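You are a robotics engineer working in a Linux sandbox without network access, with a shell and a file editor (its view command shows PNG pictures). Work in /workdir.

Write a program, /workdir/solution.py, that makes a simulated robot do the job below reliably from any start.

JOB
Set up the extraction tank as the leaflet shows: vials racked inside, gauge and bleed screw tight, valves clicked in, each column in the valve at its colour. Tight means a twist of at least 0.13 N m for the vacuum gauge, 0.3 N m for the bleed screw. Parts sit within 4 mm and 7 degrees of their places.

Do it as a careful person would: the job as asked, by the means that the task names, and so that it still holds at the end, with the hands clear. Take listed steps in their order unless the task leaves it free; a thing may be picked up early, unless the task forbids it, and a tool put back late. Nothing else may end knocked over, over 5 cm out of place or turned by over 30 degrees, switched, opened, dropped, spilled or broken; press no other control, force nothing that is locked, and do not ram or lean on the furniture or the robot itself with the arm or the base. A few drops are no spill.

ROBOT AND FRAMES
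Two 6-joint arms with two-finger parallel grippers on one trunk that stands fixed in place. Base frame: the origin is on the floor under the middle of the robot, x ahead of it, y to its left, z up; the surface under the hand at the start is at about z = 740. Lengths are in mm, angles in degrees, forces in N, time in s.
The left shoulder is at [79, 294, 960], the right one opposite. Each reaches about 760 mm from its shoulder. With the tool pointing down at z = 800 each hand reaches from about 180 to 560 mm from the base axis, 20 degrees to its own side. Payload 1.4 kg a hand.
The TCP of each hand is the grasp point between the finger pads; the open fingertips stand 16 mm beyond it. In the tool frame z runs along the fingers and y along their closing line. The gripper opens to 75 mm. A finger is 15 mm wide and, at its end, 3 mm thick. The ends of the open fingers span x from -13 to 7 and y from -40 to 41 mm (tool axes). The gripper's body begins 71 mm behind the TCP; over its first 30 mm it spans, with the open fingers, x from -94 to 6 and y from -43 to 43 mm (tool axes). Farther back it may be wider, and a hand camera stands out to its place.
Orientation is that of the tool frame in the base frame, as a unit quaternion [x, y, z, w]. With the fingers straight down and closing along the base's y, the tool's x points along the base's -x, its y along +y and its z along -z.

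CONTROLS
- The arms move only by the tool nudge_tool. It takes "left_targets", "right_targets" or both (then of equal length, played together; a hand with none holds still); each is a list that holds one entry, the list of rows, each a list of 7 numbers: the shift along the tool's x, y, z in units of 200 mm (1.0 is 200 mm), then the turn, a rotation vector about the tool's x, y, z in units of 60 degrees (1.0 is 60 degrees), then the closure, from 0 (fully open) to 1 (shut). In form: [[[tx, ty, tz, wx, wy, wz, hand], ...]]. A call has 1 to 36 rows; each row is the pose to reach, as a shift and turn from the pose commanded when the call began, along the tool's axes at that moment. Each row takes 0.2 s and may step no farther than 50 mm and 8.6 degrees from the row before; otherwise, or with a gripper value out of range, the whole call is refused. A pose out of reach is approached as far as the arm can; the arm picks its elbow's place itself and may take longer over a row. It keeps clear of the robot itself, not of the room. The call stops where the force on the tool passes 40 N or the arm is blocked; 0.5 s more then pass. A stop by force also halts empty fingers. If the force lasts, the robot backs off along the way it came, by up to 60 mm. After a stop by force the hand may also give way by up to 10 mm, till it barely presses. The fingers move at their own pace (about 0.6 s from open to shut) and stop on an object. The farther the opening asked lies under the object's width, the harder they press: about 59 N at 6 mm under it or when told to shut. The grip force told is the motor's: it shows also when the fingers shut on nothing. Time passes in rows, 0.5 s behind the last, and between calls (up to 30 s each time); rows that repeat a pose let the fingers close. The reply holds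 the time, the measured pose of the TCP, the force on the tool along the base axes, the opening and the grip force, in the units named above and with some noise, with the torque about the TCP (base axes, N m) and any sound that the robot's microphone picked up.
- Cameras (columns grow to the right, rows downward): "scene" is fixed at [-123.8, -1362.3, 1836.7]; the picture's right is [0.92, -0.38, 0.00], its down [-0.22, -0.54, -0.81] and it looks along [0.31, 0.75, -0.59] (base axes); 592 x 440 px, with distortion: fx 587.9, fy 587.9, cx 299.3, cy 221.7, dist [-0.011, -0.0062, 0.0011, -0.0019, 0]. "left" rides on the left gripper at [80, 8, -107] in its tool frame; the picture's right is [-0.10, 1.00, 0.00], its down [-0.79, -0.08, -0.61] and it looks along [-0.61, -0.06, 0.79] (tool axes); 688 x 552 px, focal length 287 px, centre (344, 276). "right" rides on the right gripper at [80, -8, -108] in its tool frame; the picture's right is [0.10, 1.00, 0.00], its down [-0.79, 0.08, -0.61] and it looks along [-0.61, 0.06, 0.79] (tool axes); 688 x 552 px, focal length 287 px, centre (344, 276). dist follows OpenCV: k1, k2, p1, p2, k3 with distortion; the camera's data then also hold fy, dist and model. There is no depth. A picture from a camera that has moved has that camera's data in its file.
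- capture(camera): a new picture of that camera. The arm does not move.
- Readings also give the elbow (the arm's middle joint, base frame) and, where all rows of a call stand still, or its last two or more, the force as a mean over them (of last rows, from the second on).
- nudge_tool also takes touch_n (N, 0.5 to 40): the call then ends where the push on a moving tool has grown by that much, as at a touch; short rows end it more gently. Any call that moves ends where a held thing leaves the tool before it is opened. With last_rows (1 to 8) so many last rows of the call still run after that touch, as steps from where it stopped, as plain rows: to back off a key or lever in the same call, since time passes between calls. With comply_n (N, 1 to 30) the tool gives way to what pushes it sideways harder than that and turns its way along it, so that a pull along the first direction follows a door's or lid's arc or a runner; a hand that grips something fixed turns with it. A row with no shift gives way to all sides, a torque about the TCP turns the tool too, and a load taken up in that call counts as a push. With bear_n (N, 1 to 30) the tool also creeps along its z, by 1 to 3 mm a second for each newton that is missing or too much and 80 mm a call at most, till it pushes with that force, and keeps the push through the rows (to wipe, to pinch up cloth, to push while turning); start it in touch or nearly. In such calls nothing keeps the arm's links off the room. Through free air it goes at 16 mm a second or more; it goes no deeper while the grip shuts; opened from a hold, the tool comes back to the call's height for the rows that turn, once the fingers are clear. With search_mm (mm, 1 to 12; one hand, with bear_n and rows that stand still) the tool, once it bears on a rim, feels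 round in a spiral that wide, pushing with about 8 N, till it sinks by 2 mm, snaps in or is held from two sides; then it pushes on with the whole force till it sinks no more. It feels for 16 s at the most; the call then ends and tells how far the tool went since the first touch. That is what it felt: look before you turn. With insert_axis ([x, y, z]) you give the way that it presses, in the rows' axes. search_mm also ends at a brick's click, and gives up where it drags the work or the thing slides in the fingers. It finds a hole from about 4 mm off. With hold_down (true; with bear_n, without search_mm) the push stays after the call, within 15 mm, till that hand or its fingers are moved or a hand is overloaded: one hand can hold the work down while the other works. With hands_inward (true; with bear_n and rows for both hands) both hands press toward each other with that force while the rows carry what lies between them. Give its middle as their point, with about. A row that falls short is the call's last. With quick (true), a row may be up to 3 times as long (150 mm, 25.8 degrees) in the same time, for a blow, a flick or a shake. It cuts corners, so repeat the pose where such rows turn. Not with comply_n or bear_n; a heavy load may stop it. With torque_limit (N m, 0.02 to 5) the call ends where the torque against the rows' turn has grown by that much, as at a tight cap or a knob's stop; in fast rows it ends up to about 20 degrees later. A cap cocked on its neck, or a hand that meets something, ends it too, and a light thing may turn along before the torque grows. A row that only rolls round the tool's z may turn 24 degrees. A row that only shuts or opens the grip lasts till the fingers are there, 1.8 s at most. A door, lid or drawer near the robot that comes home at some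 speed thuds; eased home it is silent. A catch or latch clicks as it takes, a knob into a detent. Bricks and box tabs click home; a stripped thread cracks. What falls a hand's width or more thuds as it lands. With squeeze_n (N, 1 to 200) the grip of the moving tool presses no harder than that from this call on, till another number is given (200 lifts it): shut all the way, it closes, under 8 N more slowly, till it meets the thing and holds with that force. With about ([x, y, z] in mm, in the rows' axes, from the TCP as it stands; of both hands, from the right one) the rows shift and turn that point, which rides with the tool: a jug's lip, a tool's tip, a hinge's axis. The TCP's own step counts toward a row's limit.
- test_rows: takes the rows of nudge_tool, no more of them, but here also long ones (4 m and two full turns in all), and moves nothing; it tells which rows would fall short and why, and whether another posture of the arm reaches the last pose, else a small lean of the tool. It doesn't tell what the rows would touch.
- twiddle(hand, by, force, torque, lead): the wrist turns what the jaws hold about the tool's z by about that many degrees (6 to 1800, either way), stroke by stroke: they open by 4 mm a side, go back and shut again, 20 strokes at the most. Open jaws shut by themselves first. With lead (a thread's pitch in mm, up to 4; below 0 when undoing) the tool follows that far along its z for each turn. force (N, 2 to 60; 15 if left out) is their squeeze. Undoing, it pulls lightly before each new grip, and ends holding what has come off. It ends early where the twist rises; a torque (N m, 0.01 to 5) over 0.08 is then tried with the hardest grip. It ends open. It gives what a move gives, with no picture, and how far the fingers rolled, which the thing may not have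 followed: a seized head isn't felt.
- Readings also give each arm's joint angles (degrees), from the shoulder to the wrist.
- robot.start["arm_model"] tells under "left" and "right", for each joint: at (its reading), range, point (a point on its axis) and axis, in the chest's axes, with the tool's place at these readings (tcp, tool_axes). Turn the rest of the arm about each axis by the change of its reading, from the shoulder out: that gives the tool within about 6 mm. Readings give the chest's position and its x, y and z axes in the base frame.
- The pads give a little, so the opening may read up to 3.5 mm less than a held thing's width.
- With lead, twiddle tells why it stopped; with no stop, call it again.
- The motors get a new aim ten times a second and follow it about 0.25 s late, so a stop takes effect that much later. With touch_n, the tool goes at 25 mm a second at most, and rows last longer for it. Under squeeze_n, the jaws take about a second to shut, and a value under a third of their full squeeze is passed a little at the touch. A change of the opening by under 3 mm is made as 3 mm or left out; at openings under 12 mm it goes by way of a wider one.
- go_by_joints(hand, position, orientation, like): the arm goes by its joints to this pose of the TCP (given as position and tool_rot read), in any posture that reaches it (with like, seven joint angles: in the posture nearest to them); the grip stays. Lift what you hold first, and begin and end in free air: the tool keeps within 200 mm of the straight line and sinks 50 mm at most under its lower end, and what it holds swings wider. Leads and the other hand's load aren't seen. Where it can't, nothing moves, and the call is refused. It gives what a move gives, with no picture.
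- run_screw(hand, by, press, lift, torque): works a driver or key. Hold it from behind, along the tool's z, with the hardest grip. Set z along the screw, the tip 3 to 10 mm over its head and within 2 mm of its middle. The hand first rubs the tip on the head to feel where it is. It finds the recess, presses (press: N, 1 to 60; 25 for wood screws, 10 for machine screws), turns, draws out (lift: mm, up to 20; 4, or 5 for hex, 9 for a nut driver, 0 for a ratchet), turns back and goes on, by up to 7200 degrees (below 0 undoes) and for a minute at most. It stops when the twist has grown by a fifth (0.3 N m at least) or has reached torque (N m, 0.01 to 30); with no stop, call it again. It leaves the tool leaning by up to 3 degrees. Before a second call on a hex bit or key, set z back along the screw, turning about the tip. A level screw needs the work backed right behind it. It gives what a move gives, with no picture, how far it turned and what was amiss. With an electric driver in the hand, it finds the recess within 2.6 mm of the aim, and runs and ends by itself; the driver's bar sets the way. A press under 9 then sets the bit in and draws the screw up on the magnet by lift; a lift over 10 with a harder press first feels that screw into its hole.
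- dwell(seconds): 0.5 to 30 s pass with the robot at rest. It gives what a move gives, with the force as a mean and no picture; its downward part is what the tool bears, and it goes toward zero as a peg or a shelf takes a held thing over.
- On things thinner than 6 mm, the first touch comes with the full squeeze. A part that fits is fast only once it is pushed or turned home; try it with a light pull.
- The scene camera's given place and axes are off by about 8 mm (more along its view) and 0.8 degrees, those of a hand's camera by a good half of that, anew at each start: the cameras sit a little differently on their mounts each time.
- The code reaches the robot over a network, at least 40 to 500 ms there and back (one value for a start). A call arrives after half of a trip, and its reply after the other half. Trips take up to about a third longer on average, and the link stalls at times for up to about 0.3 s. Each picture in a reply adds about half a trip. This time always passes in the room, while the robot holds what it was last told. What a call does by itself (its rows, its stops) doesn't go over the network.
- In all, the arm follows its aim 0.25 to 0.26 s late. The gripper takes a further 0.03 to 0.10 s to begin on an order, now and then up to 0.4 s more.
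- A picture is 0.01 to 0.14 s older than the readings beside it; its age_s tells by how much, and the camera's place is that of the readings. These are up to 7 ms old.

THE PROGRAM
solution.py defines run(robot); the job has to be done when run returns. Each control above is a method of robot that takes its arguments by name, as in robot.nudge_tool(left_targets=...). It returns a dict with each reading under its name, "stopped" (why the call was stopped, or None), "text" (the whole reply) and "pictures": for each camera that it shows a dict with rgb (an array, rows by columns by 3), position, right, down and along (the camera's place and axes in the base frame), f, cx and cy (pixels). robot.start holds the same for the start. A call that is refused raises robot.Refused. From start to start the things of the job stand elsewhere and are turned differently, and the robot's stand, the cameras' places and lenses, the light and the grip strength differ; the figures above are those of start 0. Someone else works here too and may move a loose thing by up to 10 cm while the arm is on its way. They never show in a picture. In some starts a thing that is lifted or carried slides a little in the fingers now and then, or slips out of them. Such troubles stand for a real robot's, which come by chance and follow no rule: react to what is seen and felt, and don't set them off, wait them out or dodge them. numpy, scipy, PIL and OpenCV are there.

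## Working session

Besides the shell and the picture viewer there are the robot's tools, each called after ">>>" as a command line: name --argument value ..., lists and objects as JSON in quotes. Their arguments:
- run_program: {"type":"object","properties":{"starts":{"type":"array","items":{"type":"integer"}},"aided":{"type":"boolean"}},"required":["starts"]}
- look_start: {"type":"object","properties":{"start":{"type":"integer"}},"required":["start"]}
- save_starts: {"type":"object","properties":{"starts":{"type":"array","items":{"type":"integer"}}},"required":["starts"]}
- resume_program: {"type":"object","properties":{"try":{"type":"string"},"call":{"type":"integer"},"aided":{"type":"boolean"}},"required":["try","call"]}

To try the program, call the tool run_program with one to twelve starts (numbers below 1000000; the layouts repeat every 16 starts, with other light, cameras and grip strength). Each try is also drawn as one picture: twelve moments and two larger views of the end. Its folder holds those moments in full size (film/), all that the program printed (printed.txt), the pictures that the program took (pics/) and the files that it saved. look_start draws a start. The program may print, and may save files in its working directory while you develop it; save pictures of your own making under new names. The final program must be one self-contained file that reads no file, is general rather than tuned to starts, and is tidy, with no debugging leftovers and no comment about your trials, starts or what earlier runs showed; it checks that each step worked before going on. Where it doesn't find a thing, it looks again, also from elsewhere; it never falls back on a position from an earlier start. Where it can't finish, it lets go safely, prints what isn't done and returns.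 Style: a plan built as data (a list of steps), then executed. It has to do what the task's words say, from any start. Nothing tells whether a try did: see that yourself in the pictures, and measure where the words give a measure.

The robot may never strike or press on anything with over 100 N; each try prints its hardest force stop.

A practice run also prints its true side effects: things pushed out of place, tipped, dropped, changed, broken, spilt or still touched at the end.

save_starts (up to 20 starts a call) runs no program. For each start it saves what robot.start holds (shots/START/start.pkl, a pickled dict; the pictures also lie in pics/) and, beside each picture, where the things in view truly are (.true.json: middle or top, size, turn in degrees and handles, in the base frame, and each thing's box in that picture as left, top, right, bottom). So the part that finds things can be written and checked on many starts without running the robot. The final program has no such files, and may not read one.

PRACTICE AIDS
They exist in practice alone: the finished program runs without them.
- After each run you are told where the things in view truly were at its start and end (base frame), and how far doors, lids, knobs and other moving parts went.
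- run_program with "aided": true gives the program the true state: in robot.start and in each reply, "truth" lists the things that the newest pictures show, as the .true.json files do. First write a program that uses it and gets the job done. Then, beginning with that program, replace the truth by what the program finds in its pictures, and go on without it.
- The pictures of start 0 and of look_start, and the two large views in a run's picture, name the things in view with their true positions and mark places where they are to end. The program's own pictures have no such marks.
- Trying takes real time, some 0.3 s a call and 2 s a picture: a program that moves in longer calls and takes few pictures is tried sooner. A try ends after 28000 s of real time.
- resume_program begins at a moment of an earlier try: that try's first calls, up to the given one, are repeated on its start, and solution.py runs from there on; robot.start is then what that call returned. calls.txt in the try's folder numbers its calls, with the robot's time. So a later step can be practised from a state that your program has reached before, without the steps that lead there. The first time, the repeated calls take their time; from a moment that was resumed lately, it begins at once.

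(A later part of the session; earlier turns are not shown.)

```bash
cd /workdir && cat src/f_eyes.py src/g_grips.py
```

```text
# ---------------------------------------------------------------- looking

PARTS = {"lid": 1, "rack": 1, "tank": 1, "strip": 2, "tray": 1, "vial": 5, "gauge": 1, "screw": 1, "valve": 5,
         **dict.fromkeys(COLOURS, 1)}
SIGHT = np.array([-0.34, 0.0, 0.94])              # a line of sight that passes under the fingers, in the tool frame

# Looks for the left hand, mirrored for the right: where to (the later ones from the lid), yaw, pitch and height of the hand.
FIRST_LOOKS = [((450, 50), -22, 8, 230), ((350, 60), -55, 0, 230), ((520, 40), -20, 25, 230), ((430, -60), -45, 10, 230),
               ((430, 200), 0, 10, 230)]
ROUND_LOOKS = [((-60, 265), 0, 10, 165), ((105, 255), -15, 20, 160), ((20, 160), -60, 20, 165), ((-60, 290), 35, 15, 170),
               ((20, 70), -5, 30, 180)]
EXTRA_LOOKS = [((150, 170), -10, 30, 160), ((-150, 170), -70, 5, 160), ((0, 230), -100, 10, 160), ((60, 340), 20, 25, 180),
               ((-110, 330), 70, 10, 170), ((-130, 0), -30, 5, 160), ((130, 0), -35, 35, 170)]


class Eyes:
    """Takes pictures and keeps the belief in step with them."""

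    def __init__(self, body, belief, arms):
        self.body, self.belief, self.arms = body, belief, arms
        self.parts = {kind: [belief.add(kind) for _ in range(count)] for kind, count in PARTS.items()}
        self.view = None

    def snap(self, hand):
        picture = self.body.robot.capture(camera=hand.name)["pictures"][hand.name]
        return View(self.belief, hand, picture, self.body.readings())

    def vantage(self, hand, target, yaw, pitch, height):
        """A posture from which a point is well in view, as near to the asked one as the arm gets."""
        R = tool((0, 0, 0), yaw, pitch)[:3, :3]
        place, sight = target - R @ hand.camera.local[:3, 3], R @ SIGHT
        place += sight * (BENCH + height - place[2]) / sight[2]
        easy = hand.chain.points[0] + 300 * unit((target - hand.chain.points[0]) * [1, 1, 0])
        easy = np.array([max(easy[0], 300), easy[1], 950])
        room = Room(self.belief, hand)
        for share in np.linspace(0, 1, 25):
            q = hand.solve(frame(place + share * (easy - place), R))
            if q is not None and hand.leeway(q) > 3 and room.passage(q, FULL_OPENING) > 15:
                return q
        return None

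    def views_of(self, hand, looks, origin=(0, 0)):
        """Pictures from a list of looks that is given for the left hand."""
        for (x, y), yaw, pitch, height in looks:
            self.arms.park(self.belief.other(hand))
            q = self.vantage(hand, np.array([origin[0] + x, origin[1] + hand.side * y, BENCH + 10]), hand.side * yaw, pitch, height)
            if q is not None:
                self.arms.travel(hand, q, None if hand.held else FULL_OPENING)
                yield self.snap(hand)

    def absorb(self, view, doubt=None, moving=True):
        """Fits all known things that a picture shows; gives the share of each one's edges that is there."""
        belief, camera, shares = self.belief, view.hand.camera, {}
        belief.advance(view.readings)
        for thing in sorted(belief.known(), key=lambda thing: -thing.shape.radius):
            big = thing.shape.radius > 60
            if norm(apply(thing.pose(), thing.shape.centre) - camera.pose()[:3, 3]) > (600 if big else 420):
                continue
            wide = belief.doubt(thing, camera) + spread(1.5, 0.4 if big else 2) if doubt is None else doubt
            fit = Fit(view, thing, thing.pose(), wide, belief.scene(thing))
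            if thing is view.hand.held and (fit.support < 0.65 or belief.surprise(fit) > 20):
                belief.loosen(thing, grip_doubt(5, 12), view.hand.pose()[:3, 3])
                fit = max(fit, Fit(view, thing, thing.pose(), wide + belief.doubt(thing, camera), belief.scene(thing)),
                          key=lambda fit: fit.support)
            if fit.amount > (25 if big else 8):
                shares[thing] = fit.support
                if fit.support > 0.55:
                    if moving and thing.parent is None:
                        belief.loosen(thing, resting_doubt(thing, 2 if belief.surprise(fit) > 30 else 0.1, 0.3), thing.middle())
                    if belief.surprise(fit) < 40:
                        belief.update(fit)
        return shares

    def look(self, hand):
        if hand.held:
            self.belief.loosen(hand.held, grip_doubt(0.6, 1.2), hand.pose()[:3, 3])
        self.view = self.snap(hand)
        return self.absorb(self.view)

    def relocate(self, thing, hand):
        """Looks for a thing that isn't where it was: first close by, then all over the bench."""
        belief, last = self.belief, thing.middle()
        thing.local, thing.parent, thing.lost = thing.pose(), None, True
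        close = around([last[:2]] * 2, 130)
        views = [self.view] if self.view.hand is hand else []
        bearing = hand.side * heading(last - hand.chain.points[0])
        nearby = [((0, 0), bearing + yaw, pitch, 150) for yaw, pitch in ((0, 10), (-55, 15), (55, 15))]
        for seer, looks, origin, zone in [(hand, nearby, last, close)] + [
                (seer, looks, self.parts["tank"][0].middle() * [0, 1, 0] + [belief.area[:, 0].mean(), 0, 0], around(belief.area, 100))
                for looks in (ROUND_LOOKS, EXTRA_LOOKS) for seer in (hand, belief.other(hand))]:
            for view in self.views_of(seer, looks, origin):
                self.absorb(view)
                views = views[-9:] + [view]
            if not self.find([thing], views, zone):
                for view in views:
                    self.absorb(view, moving=False)
                self.arms.sync()
                belief.area = np.array([np.minimum(belief.area[0], self.extent()[0]), np.maximum(belief.area[1], self.extent()[1])])
                return
        raise Trouble("the %s is nowhere to be seen" % thing.name)

    def find(self, things, views, zone):
        """Looks in some pictures for things that are lost; gives those that stay so."""
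        for spare, least in ((2, 0.62), (22, 0.5)):
            kinds = [thing.kind for thing in things]
            for seen in Search(self.belief, views).find({kind: kinds.count(kind) for kind in kinds}, zone, spare, least) if kinds else ():
                thing = min((thing for thing in things if thing.kind == seen.kind),
                            key=lambda thing: 0 if thing.local is None else norm(thing.middle() - seen.middle()))
                self.belief.put(thing, seen.local, resting_doubt(seen, 4))
                thing.sunk_to = seen.sunk_to
                things = [thing for thing in things if thing.lost]
        return things

    def register(self, hand):
        """Finds the lid with one hand's camera, and from it the gross errors of that arm."""
        belief, lid = self.belief, self.parts["lid"][0]
        for view in self.views_of(hand, FIRST_LOOKS):
            self.fit_fingers(view)
            known, lid.lost = not lid.lost, True
            found = Search(belief, [view]).candidates("lid", 2, within_reach)
            lid.lost = not known
            belief.advance(view.readings)
            for score, T, _ in found[:1]:
                along = np.r_[unit(T[:3, 3] - view.eye()[:3, 3]), 0, 0, 0]
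                fit = Fit(view, lid, T, spread(3, 3.5) + 15 ** 2 * np.outer(along, along), belief.scene(lid))
                if score > 0.26 and fit.support > 0.55:
                    if not known:
                        belief.put(lid, T, spread([30, 30, 0.3], [0.15, 0.15, 10]))
                    belief.update(fit)
                    return view
        raise Trouble("the lid is nowhere to be seen")

    def fit_fingers(self, view):
        hand = view.hand
        self.belief.advance(view.readings)
        fit = FingerFit(view, hand, hand.pose(), self.belief.doubt(hand, hand.camera), [])
        if fit.support > 0.7:
            self.belief.update(fit)

    def replay(self, views):
        """Estimates everything anew from the same pictures, now that more is known to be in them."""
        belief = self.belief
        belief.forget_arms()
        for thing in belief.known():
            belief.put(thing, thing.local, resting_doubt(thing, 8))
        for hand in belief.hands.values():
            for view in [view for view in views if view.hand is hand][:2]:
                self.fit_fingers(view)
        for view in views:
            self.absorb(view, spread(2.5, 1), moving=False)

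    def survey(self):
        """Finds all parts, and the errors of the arms."""
        belief, lid, views = self.belief, self.parts["lid"][0], []
        hands = sorted(belief.hands.values(), key=lambda hand: hand.side)
        for looks in (ROUND_LOOKS, EXTRA_LOOKS):
            for hand in hands:
                if looks is ROUND_LOOKS:
                    views.append(self.register(hand))
                for view in self.views_of(hand, looks, lid.middle()):
                    views.append(view)
                    self.absorb(view, moving=False)
            for big in (True, False):
                zone = around(self.extent(), [150, 230]) if looks is ROUND_LOOKS and not big else within_reach
                self.find([thing for thing in belief.things if thing.lost and (thing.shape.radius > 60) == big], views, zone)
                self.replay(views)
            if not any(thing.lost for thing in belief.things):
                break
        belief.area = self.extent()
        self.arms.sync()

    def extent(self):
        corners = np.vstack([apply(thing.pose(), thing.shape.extremes)[:, :2] for thing in self.belief.known()])
        return np.array([corners.min(0), corners.max(0)])


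def grip_doubt(mm, degrees):
    """A held thing slides between the pads and turns about their closing line."""
    return spread([mm, 0.05 * mm, mm], [0.12 * degrees, degrees, 0.12 * degrees])


def around(box, margin):
    """A zone to search in."""
    return lambda places: within_reach(places) & ((places > box[0] - margin) & (places < box[1] + margin)).all(1)

# ---------------------------------------------------------------- choosing grips

Grip = namedtuple("Grip", "frame width cost")     # the tool's frame within the thing's
Stance = namedtuple("Stance", "cost frame opening")
Seat = namedtuple("Seat", "host frame depth")     # a place within a host (None: the bench), entered from so far above

TIPS, PADS = (1, 0, 11.5), (-1, 0, 7)             # points between the fingers that a thing's axis may pass through
ROUND_GRIPS = {"vial": [59, 45], "valve": [25.5], "gauge": [25], "screw": [20.5], **dict.fromkeys(COLOURS, [60, 45, 32])}
LONG_GRIPS = {"rack": (48, 28.0, PADS), "lid": (20.5, 30.2, TIPS)}


@lru_cache(maxsize=None)
def grips(kind):
    """The ways to hold a kind of thing."""
    shape, found = SHAPES[kind], []
    if kind in LONG_GRIPS:
        height, width, pinch = LONG_GRIPS[kind]
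        return [Grip(tool([x, 0, height], yaw, pitch) @ frame(np.negative(pinch)), width, abs(x) / 12 + abs(pitch) / 25)
                for x in (-34, -17, 0, 17, 34) for yaw in (0, 180) for pitch in (-15, 0, 12, 24)]
    for rank, height in enumerate(ROUND_GRIPS[kind]):
        width = 2 * max(radius for _, _, radius, low, high in shape.rods if low <= height <= high)
        for pitch in (-135, -120, -105, -90, -75, -60, -45, -30, -15, 0, 15, 30, 45, 55, 65, 75, 82, 90, 105, 120, 135):
            for pinch in (PADS, TIPS):
                T = tool([0, 0, height], 0, pitch) @ frame(np.negative(pinch))
                snag = -gripper(round(width), 1).distance(apply(inverse(T), shape.cloud)).min()
                if snag < 2.6:
                    found.append(Grip(T, width, abs(pitch - 15) / 40 + (pinch is TIPS) + 0.3 * rank + 1.5 * (snag > 1)))
    if kind == "valve":                           # end to end, for one that lies where no finger fits beside it
        lying = frame(shape.centre, turn([0, -np.pi / 2, 0]))
        found += [Grip(lying @ tool([0, 0, 0], yaw, pitch) @ frame(np.negative(TIPS)), 2 * shape.half[2], 3 + abs(pitch) / 40)
                  for yaw in (-90, 90) for pitch in (-30, -15, 0, 15, 30, 45)]
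    return found


def alike(thing, T):
    """Frames in which a thing would look the same as in a given one."""
    if thing.kind in LONG_GRIPS:
        return [T]
    axis, height = T[:3, 2], ROUND_GRIPS[thing.kind][0]
    if abs(axis[2]) > 0.985:
        R = np.diag([1.0, np.sign(axis[2]), np.sign(axis[2])])
        return [frame(T[:3, 3] + height * (axis - R[:, 2]), spin(angle) @ R) for angle in range(0, 360, 15)]
    level = unit(cross(UP, axis))
    R = np.c_[cross(level, axis), level, axis]
    return [frame(T[:3, 3], R @ spin(angle)) for angle in (0, 180, 15, -15, 165, 195)]


# Ways to straddle a thing: cost, room at each finger, and for lying things a shift across and along it and a turn.
STRADDLES = [(0, 7, 0, 0, 0), (1.2, 4.5, 0, 0, 0), (2.2, 2.5, 0, 0, 0)]
SKEW_STRADDLES = sorted(STRADDLES + [(2.4 + 0.5 * abs(across) + 0.2 * abs(along) + 0.05 * abs(degrees), 4, across, along, degrees)
                                     for across in (0, -2, 2, -4.5, 4.5, -7, 7) for along in (0, -4, 4) for degrees in (0, -20, 20)])


class Stances:
    """Rates how a hand can come straight down onto a thing that has one of some frames."""

    def __init__(self, room, thing, frames, rise, skew=False):
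        self.room, self.hand, self.frames, self.rise = room, room.hand, frames, rise
        self.widest = 2 * thing.shape.rods[:, 2].max() if thing.kind in ROUND_GRIPS else 0
        self.straddles = SKEW_STRADDLES if skew and abs(frames[0][2, 2]) < 0.3 else STRADDLES
        self.reached, self.rated = {}, {}

    def reachable(self, grip, near=None):
        """The tool frames in reach for a grip, each with what its posture costs."""
        if id(grip) not in self.reached:
            options = []
            for T in (T @ grip.frame for T in self.frames):
                low = self.hand.solve(T, False) if T[2, 2] < 0.1 else None
                high = None if low is None else self.hand.solve(shifted(T, self.rise * UP), False)
                leeway = 0 if high is None else min(self.hand.leeway(low), self.hand.leeway(high))
                if leeway > 1:
                    cost = max(0, 14 - leeway) / 5 + 6 * abs(T[2, 1]) + 0.25 * abs(low[5]) + 0.6 * abs(low[4] - np.pi / 2)
                    options.append((cost + (0 if near is None else 2 * np.abs(high - near).max()), T))
            self.reached[id(grip)] = sorted(options, key=lambda option: option[0])
        return self.reached[id(grip)]

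    def bound(self, grip):
        return self.reachable(grip)[0][0] if self.reachable(grip) else np.inf

    def best(self, grip, near=None):
        if id(grip) not in self.rated:
            best = Stance(np.inf, None, None)
            for (cost, T), (extra, slack, across, along, degrees) in product(self.reachable(grip, near), self.straddles):
                if cost + extra < best.cost:
                    opening, least = max(grip.width, self.widest - 1) + 2 * slack, 5.0
                    S = twisted(T, np.r_[across * T[:3, 1] + along * cross(UP, T[:3, 1]), np.radians(degrees) * UP], apply(T, TIPS))
                    for z in (0, 10, 22, 36, self.rise):
                        if least > 0 and z <= self.rise and cost + extra + 0.6 * (5 - least) < best.cost:
                            least = min(least, self.room.clearance(shifted(S, z * UP), opening))
                    if least > 0 and cost + extra + 0.6 * (5 - least) < best.cost and self.hand.solve(S) is not None:
                        best = Stance(cost + extra + 0.6 * (5 - least), S, opening)
            self.rated[id(grip)] = best
        return self.rated[id(grip)]


def cheapest(options, limit=np.inf):
    """Of some (grip, stances at one end, stances at the other, ...), the one that costs least, with its cost."""
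    best = limit, None
    bounds = [grip.cost + sum(end.bound(grip) for end in ends) for grip, *ends in options]
    for k in np.argsort(bounds):
        grip, *ends = options[k]
        cost = bounds[k]
        for end in ends:
            if cost < best[0]:
                cost += end.best(grip).cost - end.bound(grip)
        if cost < best[0]:
            best = cost, options[k]
    return best


def seat_frame(seat):
    return seat.frame if seat.host is None else seat.host.pose() @ seat.frame


class Planner:
    """Chooses the hand and the grip for a transfer, and a stop on the way where one grip won't do."""

    def __init__(self, belief, thing, without=()):
        self.belief, self.thing = belief, thing
        self.rooms = [Room(belief, hand, [thing, *without], alone=True) for hand in belief.hands.values()]
        self.source = self.stances(thing.pose(), lift_of(thing), True)

    def stances(self, T, rise, skew=False):
        return [Stances(room, self.thing, alike(self.thing, T), rise, skew) for room in self.rooms]

    def at(self, seat):
        return self.stances(seat_frame(seat), seat.depth + HOVER)

    def transfer(self, start, end, limit=np.inf):
        return cheapest([(grip, a, b) for a, b in zip(start, end) for grip in grips(self.thing.kind)], limit)

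    def stops(self, keep_off):
        """Places to put the thing down: open spots of the bench, and empty holes."""
        belief, thing = self.belief, self.thing
        others = [other for other in belief.known() if other is not thing and other.root() not in belief.hands.values()]
        (left, low), (right, high) = belief.area
        spots = np.array([[x, y, BENCH + 7] for x in np.arange(left + 22, right - 20, 12) for y in np.arange(low + 15, high - 10, 12)])
        free = np.min([other.shape.distance(apply(inverse(other.pose()), spots)) for other in others], 0)
        reach = np.min([np.abs(np.linalg.norm(spots[:, :2] - hand.chain.points[0, :2], axis=1) - 330) for hand in belief.hands.values()], 0)
        merit = np.where((free > 26) & ~keep_off(spots[:, :2]), np.minimum(free, 70) - 0.15 * reach, -np.inf)
        poses = [(0, 0)] if thing.kind in ("gauge", "screw") else [(yaw, 90) for yaw in range(0, 360, 45)]
        seats = []
        for _ in range(8):
            if np.isfinite(merit.max()):
                spot = spots[merit.argmax()]
                merit[np.linalg.norm(spots - spot, axis=1) < 110] = -np.inf
                for pose in poses:
                    R = Rotation.from_euler("ZY", pose, degrees=True).as_matrix()
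                    place = np.r_[(spot - R @ thing.shape.centre)[:2], BENCH - (thing.shape.extremes @ R[2]).min()]
                    seats.append((2.0 * (thing.kind == "vial"), Seat(None, frame(place, R), 10)))
        for holder in (other for other in others if other.kind == HOLDER_OF.get(thing.kind)):
            floor, mouth = HOLDERS[holder.kind]
            for x in STORES:
                top = apply(holder.pose(), [[x, 0, mouth + 10]])
                if all(other.shape.distance(apply(inverse(other.pose()), top))[0] > 12 for other in others + [thing] if other is not holder):
                    seats.append((2.0, Seat(holder, frame([x, 0, floor]), mouth - floor)))
        return seats

    def plan(self, seat, keep_off, aside=False):
        """The hand, the grip and the seat of the next transfer; with aside, one to a stop."""
        goal = self.at(seat)
        best, choice = (np.inf, None) if aside else self.transfer(self.source, goal)
        first = seat
        if best > 14:
            best -= 4
            for extra, stop in self.stops(keep_off):
                between = self.at(stop)
                cost, leg = self.transfer(self.source, between, best - extra)
                if leg:
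                    onward, second = self.transfer(between, goal, best - extra - cost)
                    onward = onward if second else 30 if aside else np.inf
                    if extra + cost + onward < best:
                        best, choice, first = extra + cost + onward, leg, stop
        if choice is None:
            raise Trouble("no hand can bring the %s to its place" % self.thing.name)
        self.cost = best
        return choice[1].hand, choice[0], first


HOVER = 14.0                                      # how far over its seat's mouth a thing is held for a last look


def lift_of(thing):
    return max(0.0, thing.sunk_to - thing.pose()[2, 3]) + 28
```

```bash
cd /workdir && cat src/h_hands.py src/i_job.py
```

```text
# ---------------------------------------------------------------- picking and placing

SQUEEZE = {"vial": 30, **dict.fromkeys(COLOURS, 25)}
FULL_SQUEEZE = 200


def nowhere(places):
    return np.zeros(len(places), bool)


def downward(newtons):
    return np.array([0, 0, -newtons, 0, 0, 0.0])


def offset_from(thing, seat):
    """How far a thing is beside and above its seat, and by how many degrees it leans or is turned."""
    T = inverse(seat_frame(seat)) @ thing.pose()
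    degrees = gap(T, np.eye(4))[1] if thing.kind in LONG_GRIPS else np.degrees(np.arccos(np.clip(T[2, 2], -1, 1)))
    return norm(T[:2, 3]), T[2, 3], degrees


class Hands:
    """Takes hold of things and puts them down, looking before and after."""

    def __init__(self, body, belief, arms, eyes):
        self.body, self.belief, self.arms, self.eyes = body, belief, arms, eyes

    def hover(self, hand, T, rise, opening=None):
        """Goes over a frame, drawn in toward the shoulder as far as the reach demands."""
        inward = unit((hand.chain.points[0] - T[:3, 3]) * [1, 1, 0])
        for back in range(0, 80, 4):
            q = hand.solve(shifted(T, rise * UP + back * inward))
            if q is not None:
                return self.arms.travel(hand, q, opening)
        raise Trouble("the %s hand can't reach that far" % hand.name)

    def rise(self, hand, mm):
        """Lifts a hand straight up, as far as it gets."""
        start = hand.pose()
        path = [hand.solve(shifted(start, z * UP)) for z in np.linspace(0, mm, int(mm / 9) + 2)[1:]]
        path = [q for q in path if q is not None]
        return not path or self.arms.follow(hand, path)

    def confirm(self, hand, thing):
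        """Looks whether a thing is where it is believed to be, and finds it if it isn't."""
        before = thing.middle()
        if self.eyes.look(hand).get(thing, 1) > 0.45:
            return norm(thing.middle() - before) < 7
        back = hand.q
        self.eyes.relocate(thing, hand)
        if norm(thing.middle() - before) > 4:
            return False
        self.arms.park(self.belief.other(hand))
        self.arms.travel(hand, back)
        return True

    def stance(self, hand, thing, grip, seat=None, near=None):
        T, rise = (thing.pose(), lift_of(thing)) if seat is None else (seat_frame(seat), seat.depth + HOVER)
        stance = Stances(Room(self.belief, hand, [thing], alone=True), thing, alike(thing, T), rise, seat is None).best(grip, near)
        if stance.frame is None:
            raise Trouble("there is no room for the hand at the %s" % thing.name)
        return stance

    def straddle(self, hand, thing, grip):
        """Brings the open fingers round a thing; gives their stance, or None if it has been moved."""
        self.arms.park(self.belief.other(hand))
        stance = self.stance(hand, thing, grip)
        over = apply(thing.pose(), thing.shape.extremes)[:, 2].max() + 14 - stance.frame[2, 3] + 16
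        self.hover(hand, stance.frame, over + 16, stance.opening)
        if not self.confirm(hand, thing):
            return None
        stance = self.stance(hand, thing, grip, near=hand.q)
        if gap(hand.pose(), stance.frame)[1] > 20:
            self.hover(hand, stance.frame, over + 16)
        hand.drive.closure = 1 - stance.opening / FULL_OPENING
        above = shifted(stance.frame, (over - 6) * UP)
        for attempt in range(3):
            self.arms.follow(hand, self.arms.straight(hand, above))
            if norm((hand.pose() - above)[:2, 3]) < 1.8:
                break
            self.rise(hand, 14)
        for attempt in range(3):
            self.arms.follow(hand, self.arms.straight(hand, stance.frame, 8), free=False)
            error = (hand.pose() - stance.frame)[:3, 3]
            if norm(error[:2]) < 2.2 + 0.6 * attempt and -3 < error[2] < 1.8 + 0.8 * attempt:
                return stance
            self.arms.follow(hand, self.arms.straight(hand, above))
        raise Trouble("the fingers don't get round the %s" % thing.name)

    def grasp(self, hand, thing, grip):
        """Takes hold of a thing; False if it has been moved."""
        stance = self.straddle(hand, thing, grip)
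        if stance is None:
            return False
        self.arms.open(hand, 0, squeeze_n=SQUEEZE.get(thing.kind, FULL_SQUEEZE))
        if not grip.width - 5 < hand.opening < grip.width + 5.5:
            self.let_go(hand, stance.opening, 50)
            raise Trouble("the fingers have missed the %s" % thing.name)
        # The pads centre the thing and turn it square to them.
        nominal = inverse(grip.frame)
        seen = min((inverse(hand.pose()) @ T for T in alike(thing, thing.pose())), key=lambda T: gap(T, nominal)[1])
        pinch = apply(grip.frame, PADS)
        local = twisted(nominal, np.r_[(apply(seen, pinch) - PADS) * [1, 0, 1], turn_of(seen[:3, :3] @ nominal[:3, :3].T) * [0, 1, 0]],
                        np.array(PADS, float))
        self.belief.put(thing, hand.pose() @ local, grip_doubt(0.8, 2) + spread(0.2, 0.5), hand, apply(hand.pose(), PADS))
        hand.held, hand.gripped = thing, hand.opening
        return True

    def holds(self, hand):
        return hand.held is not None and hand.opening > min(hand.gripped - 3, 0.7 * hand.gripped)

    def check_hold(self, hand):
        if not self.holds(hand):
            raise Trouble("the %s has slipped out" % hand.held.name)

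    def pick(self, hand, thing, grip):
        lift = lift_of(thing)
        if not self.grasp(hand, thing, grip):
            return False
        thing.sunk_to = 0.0
        self.rise(hand, lift + 8)
        self.check_hold(hand)
        self.eyes.look(hand)
        return True

    def let_go(self, hand, opening, rise):
        """Eases off, opens and lifts the hand."""
        self.arms.follow(hand, [hand.q] * 2, free=False)
        self.arms.open(hand, opening)
        self.rise(hand, rise)

    def release(self, hand, seat, opening):
        thing, T = hand.held, hand.held.pose()
        top = apply(T, thing.shape.extremes)[:, 2].max()
        self.arms.follow(hand, [hand.q] * 2, free=False)
        self.belief.put(thing, T, spread(1.5, 100 / (thing.shape.radius + 15)), seat.host)
        thing.sunk_to = seat_frame(seat)[2, 3] + seat.depth if seat.host else 0.0
        hand.held = None
        self.arms.open(hand, opening)
        self.rise(hand, top + 36 - hand.pose()[2, 3])

    def carry(self, hand, seat):
        """Brings what a hand holds over a seat; gives the thing's frame to be within it, and the opening to let go with."""
        thing = hand.held
        for _ in range(3):
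            stance = self.stance(hand, thing, Grip(inverse(thing.local), hand.opening, 0), seat)
            final = inverse(seat_frame(seat)) @ stance.frame @ thing.local
            rim = -np.inf if seat.host is None else apply(seat.host.root().pose(), seat.host.root().shape.extremes)[:, 2].max()
            self.hover(hand, stance.frame, max(seat.depth, rim - seat_frame(seat)[2, 3] - 3) + HOVER)
            self.check_hold(hand)
            if seat.host is None or self.confirm(hand, seat.host):
                return final, stance.opening
        raise Trouble("the %s doesn't stay in its place" % seat.host.name)

    def aim_at(self, hand, seat, final, height):
        """The tool's frame at which what it holds is at a height over its seat."""
        return shifted(seat_frame(seat) @ final @ inverse(hand.held.local), height * UP)

    def lower(self, hand, goal, newtons, mm=4.0):
        """Goes down to the height of a frame from where the hand is, bearing on what it meets."""
        path = self.arms.straight(hand, shifted(hand.pose(), (goal[2, 3] - hand.pose()[2, 3]) * UP), mm)
        path += path[-1:]
        self.arms.follow(hand, path, [downward(newtons * min(1.0, k / 3)) for k in range(1, len(path) + 1)], free=False)
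        self.check_hold(hand)

    def peck(self, hand, seat, final):
        """Lines a held thing up just over its seat's mouth and tries to enter it."""
        for attempt in range(4):
            mouth = self.aim_at(hand, seat, final, seat.depth + 4)
            high = shifted(mouth, 9 * UP)
            self.arms.follow(hand, self.arms.straight(hand, high) + self.arms.straight(hand, mouth, 4, high))
            if self.astray(hand, seat) < 0.7 + 0.25 * attempt:
                break
        entry = min(seat.depth, 12)
        self.lower(hand, self.aim_at(hand, seat, final, seat.depth - entry), 3)
        return offset_from(hand.held, seat)[1] < seat.depth - min(0.5 * entry, 4)

    def astray(self, hand, seat):
        """How far the foot of a held thing is from being over its seat."""
        thing = hand.held
        feet = np.outer([-1, 1], [thing.shape.half[0] * (thing.kind in LONG_GRIPS), 0, 0])
        return np.linalg.norm(apply(inverse(seat_frame(seat)) @ thing.pose(), feet)[:, :2] - feet[:, :2], axis=1).max()

    def feel(self, hand, seat, final):
        """Lets the robot feel for the mouth from where the thing bears on its rim."""
        self.arms.follow(hand, [hand.q] * 2, free=False)
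        axis = [float(v) for v in -hand.pose()[2, :3]]
        self.body.send({hand.name: [hand.drive.aim] * 3}, bear_n=8, search_mm=4, insert_axis=axis)
        hand.drive.anchor()
        self.arms.sync()
        self.check_hold(hand)
        return offset_from(hand.held, seat)[1] < seat.depth - min(0.5 * seat.depth, 4)

    def insert(self, hand, seat):
        """Puts what a hand holds into a seat and keeps hold of it; gives the opening to let go with."""
        final, opening = self.carry(hand, seat)
        if seat.host is None:
            self.arms.follow(hand, self.arms.straight(hand, self.aim_at(hand, seat, final, 5), 6))
            self.lower(hand, self.aim_at(hand, seat, final, 0), 2)
            return opening
        for attempt in range(9):
            if self.peck(hand, seat, final) or attempt % 3 == 2 and self.feel(hand, seat, final):
                if seat.depth > 12:
                    self.arms.follow(hand, self.arms.straight(hand, self.aim_at(hand, seat, final, 5), 8), free=False)
                    self.lower(hand, self.aim_at(hand, seat, final, -1), 3)
                return opening
            self.arms.follow(hand, self.arms.straight(hand, self.aim_at(hand, seat, final, seat.depth + HOVER)))
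            self.eyes.look(hand)
        raise Trouble("the %s doesn't go into the %s" % (hand.held.name, seat.host.name))

    def press(self, hand, newtons):
        """Pushes a held thing straight down and eases off again; says whether it clicked."""
        ramp = np.r_[np.linspace(0, newtons, int(newtons / 4) + 2)[1:], newtons, newtons]
        self.arms.follow(hand, [hand.q] * len(ramp), [downward(force) for force in ramp], free=False)
        clicked = "click" in self.body.heard
        self.arms.follow(hand, [hand.q] * 3, [downward(newtons * share) for share in (0.6, 0.3, 0)], free=False)
        return clicked

    def regrasp(self, thing, choices):
        """Takes hold of a seated thing with the best of some grips; gives the hand and the opening to let go with."""
        for _ in range(3):
            _, option = cheapest([(grip, stances) for stances in Planner(self.belief, thing).source for grip in choices])
            if option is None:
                raise Trouble("no hand gets at the %s" % thing.name)
            grip, stances = option
            if self.grasp(stances.hand, thing, grip):
                return stances.hand, stances.best(grip).opening
        raise Trouble("the %s doesn't stay in its place" % thing.name)

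    def recover(self):
        """Brings the belief and the hands in order after a step has gone wrong."""
        for hand in self.belief.hands.values():
            thing = hand.held
            if thing is not None and not self.holds(hand):
                hand.held = None
                self.rise(hand, 30)
                self.eyes.relocate(thing, hand)
            elif thing is not None:
                self.set_down(hand)

    def set_down(self, hand):
        """Puts what a hand holds in the handiest free place."""
        thing = hand.held
        planner, grip = Planner(self.belief, thing), Grip(inverse(thing.local), hand.opening, 0)
        side = list(self.belief.hands.values()).index(hand)
        self.rise(hand, 30)
        rated = [(extra + planner.at(stop)[side].best(grip).cost, stop) for extra, stop in planner.stops(nowhere)]
        stop = min(rated, key=lambda pair: pair[0])[1]
        self.release(hand, stop, self.insert(hand, stop))

    def bring(self, thing, seat, keep_off, aside=False, then=None):
        """Brings a thing to a seat, by way of a stop if need be; with aside, only to a stop."""
        for attempt in range(7):
            hand, grip, first = Planner(self.belief, thing).plan(seat, keep_off, aside)
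            try:
                if self.pick(hand, thing, grip):
                    opening = self.insert(hand, first)
                    if first is seat and then:
                        then(hand)
                    self.release(hand, first, opening)
                    if self.confirm(hand, thing) and (aside or first is seat):
                        return
            except Trouble as trouble:
                print("%s: %s" % (thing.name, trouble))
                self.recover()
        raise Trouble("the %s couldn't be brought to its place" % thing.name)

    # ------------------------------------------------------------ the tank

    def wall_grip(self, hand, T, pitch):
        """The tool's frame that pinches the end wall on a hand's side, for a frame of the tank."""
        left = T[:3, 0] * np.sign(T[1, 0])
        return tool(T[:3, 3] + hand.side * 126.5 * left + 83 * UP, heading(left) - 90, pitch) @ frame([8, 0, -7])

    def draw(self, tank, goal):
        """Slides the tank over the bench with both hands."""
        hands, pitches = list(self.belief.hands.values()), {}
        for hand in hands:
            for pitch in range(15, 70, 5):
                postures = [hand.solve(shifted(self.wall_grip(hand, T, pitch), z * UP)) for T in (tank.pose(), goal) for z in (0, 45)]
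                if all(q is not None and hand.leeway(q) > 5 for q in postures):
                    pitches.setdefault(hand, pitch)
            if hand not in pitches:
                raise Trouble("the tank is out of reach")
        for hand in hands:
            self.arms.park(hand)
        for hand in hands:
            self.hover(hand, self.wall_grip(hand, tank.pose(), pitches[hand]), 45, 26)
            if not self.confirm(hand, tank):
                return
        for hand in hands:
            for z in (26, 0):
                self.arms.follow(hand, self.arms.straight(hand, shifted(self.wall_grip(hand, tank.pose(), pitches[hand]), z * UP), 8))
        for hand in hands:
            self.arms.open(hand, 0, squeeze_n=FULL_SQUEEZE)
        pull = 7.0
        for _ in range(4 * all(2 < hand.opening < 11 for hand in hands)):
            start, before = tank.pose(), [hand.pose() for hand in hands]
            if norm((goal - start)[:2, 3]) < 5:
                break
            shares = np.linspace(0, 1, int(gap(start, goal)[0] / 5) + 3)[1:]
            paths = {hand.name: [hand.solve(blend(start, goal, s) @ inverse(start) @ T) for s in shares] for hand, T in zip(hands, before)}
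            if any(q is None for path in paths.values() for q in path):
                break
            wrench = np.r_[pull * unit((goal - start)[:3, 3]), 0, 0, 0]
            self.body.follow(paths, {name: [wrench] * len(shares) for name in paths}, free=False)
            self.arms.sync()
            (a, b), (c, d) = [apply(T, PADS) for T in before], [apply(hand.pose(), PADS) for hand in hands]
            moved = np.r_[(c + d - a - b) / 2 * [1, 1, 0], angle_about(UP, b - a, d - c) * UP]
            tank.local = twisted(tank.local, moved, (a + b) / 2)
            self.belief.loosen(tank, resting_doubt(tank, 2.5), tank.middle())
            pull += 1.5
        self.body.follow({hand.name: [hand.q] * 2 for hand in hands}, free=False)
        for hand in hands:
            self.arms.open(hand, 26)
        for hand in hands:
            self.rise(hand, 45)
        for hand in hands:
            self.confirm(hand, tank)

# ---------------------------------------------------------------- the job

class Job:
    """The steps of the leaflet."""

    def __init__(self, robot):
        self.body = Body(robot)
        self.belief = Belief(self.body, robot.start["pictures"])
        self.arms = Arms(self.body, self.belief)
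        self.eyes = Eyes(self.body, self.belief, self.arms)
        self.hands = Hands(self.body, self.belief, self.arms, self.eyes)
        self.parts = self.eyes.parts
        self.tank, self.rack, self.lid = (self.parts[kind][0] for kind in ("tank", "rack", "lid"))

    def survey(self):
        self.eyes.survey()

    def berth(self, thing, wanted, sliding):
        """The frame nearest to a wanted x that a long thing can take, and the small parts that are in its way."""
        start, others = thing.pose(), [other for other in self.belief.known() if other.parent is None and other is not thing]
        outline = Shape(brick(thing.shape.half[0], thing.shape.half[1], (-10, 200), "black"))
        clouds = [apply(other.pose(), other.shape.cloud) for other in others]
        small = np.array([other.shape.radius < 60 for other in others])
        R = spin(90 * np.sign(start[1, 0]))
        best = start[0, 3] - 8, start, []
        for aside in range(-40, 41, 5):
            for x in np.arange(max(wanted, self.belief.area[0, 0] + 0.55 * thing.shape.half[1]), best[0], 3):
                goal = frame([x, start[1, 3] + aside, start[2, 3]], R)
                way = [inverse(blend(start, goal, s)) for s in (np.linspace(0.3, 1, 4) if sliding else [1])]
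                touched = np.array([min(outline.distance(apply(T, cloud)).min() for T in way) for cloud in clouds]) < 6 + 2 * sliding
                if not (touched & ~small).any():
                    cost = x + 0.15 * abs(aside) + 15 * touched.sum()
                    if cost < best[0]:
                        best = cost, goal, [other for other, hit in zip(others, touched) if hit]
                    break
        return best[1:]

    def lane(self, places):
        return np.abs(places[:, 1] - self.tank.middle()[1]) < 200

    def draw_tank(self, wanted):
        """Makes room in front of the tank and slides it toward the robot."""
        ahead = sorted((thing for thing in (self.rack, self.lid) if thing.parent is None), key=lambda thing: thing.middle()[0])
        for k, thing in enumerate(ahead + [self.tank]):
            behind = ahead[k:] + [self.tank]
            x = wanted - sum(a.shape.half[1] + b.shape.half[1] + 10 for a, b in zip(behind, behind[1:]))
            for _ in range(3):
                goal, in_the_way = self.berth(thing, x, thing is self.tank)
                if thing.pose()[0, 3] - goal[0, 3] < 10:
                    break
                for other in in_the_way:
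                    self.hands.bring(other, self.port(0), self.lane, aside=True)
                if thing is self.tank:
                    self.hands.draw(thing, goal)
                else:
                    self.hands.bring(thing, Seat(None, goal, 8), nowhere)

    def in_tank(self, thing, height, depth):
        flipped = thing.pose()[:3, 0] @ self.tank.pose()[:3, 0] < 0
        return Seat(self.tank, frame([0, 0, height], spin(180 * flipped)), depth)

    def port(self, x):
        return Seat(self.lid, frame([x, 0, 15.6]), 10)

    def set_rack(self):
        self.hands.bring(self.rack, self.in_tank(self.rack, 12.7, 80), self.lane)

    def handiest(self, kind):
        free = [thing for thing in self.parts[kind] if not thing.lost and thing.parent not in (self.rack, self.lid)]
        return min(free, key=lambda thing: thing.middle()[0] + 300 * (thing.pose()[2, 2] < 0.9))

    def rack_vial(self, x):
        self.hands.bring(self.handiest("vial"), Seat(self.rack, frame([x, 0, 9.2]), 42.5), nowhere)

    def set_lid(self):
        self.hands.bring(self.lid, self.in_tank(self.lid, 86.7, 6), nowhere)

    def screw_on(self, kind, x, torque):
        thing, seat = self.parts[kind][0], Seat(self.lid, frame([x, 0, 26]), 11)
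        self.hands.bring(thing, seat, nowhere)
        self.tighten(thing, seat, torque)

    def tighten(self, thing, seat, torque):
        hand, opening = self.hands.regrasp(thing, [grip for grip in grips(thing.kind) if grip.frame[2, 2] < -0.999])
        hand.held = None
        for _ in range(3):
            self.body.take(self.body.robot.twiddle(hand=hand.name, by=720, force=15, torque=torque, lead=2))
            hand.drive.anchor()
            self.arms.sync()
            if "twist" in self.body.heard:
                break
        self.belief.put(thing, seat_frame(seat), spread([1, 1, 4], 2), seat.host)
        self.hands.let_go(hand, opening, 45)
        self.eyes.look(hand)

    def click_valve(self, x):
        valve, seat = self.handiest("valve"), self.port(x)
        self.hands.bring(valve, seat, nowhere)
        hand, opening = self.hands.regrasp(valve, [grip for grip in grips("valve") if -0.51 < grip.frame[0, 2] * -1 < 0.01 and grip.frame[2, 2] < -0.8])
        for newtons in (10, 20, 30):
            if self.hands.press(hand, newtons):
                break
        self.hands.release(hand, seat, opening)
        self.eyes.look(hand)

    def set_column(self, colour, x):
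        self.hands.bring(self.parts[colour][0], Seat(self.lid, frame([x, 0, 37.6]), 10), nowhere,
                         then=lambda hand: self.hands.press(hand, 6))


PLAN = [
    ("survey",),
    ("draw_tank", 470),
    ("set_rack",),
    ("draw_tank", 400),
    *[("rack_vial", x) for x in SLOTS],
    ("set_lid",),
    ("screw_on", "gauge", -STUD, 0.2),
    ("screw_on", "screw", STUD, 0.45),
    *[("click_valve", x) for x in SLOTS],
    *[("set_column", colour, x) for colour, x in zip(COLOURS, SLOTS)],
]
```

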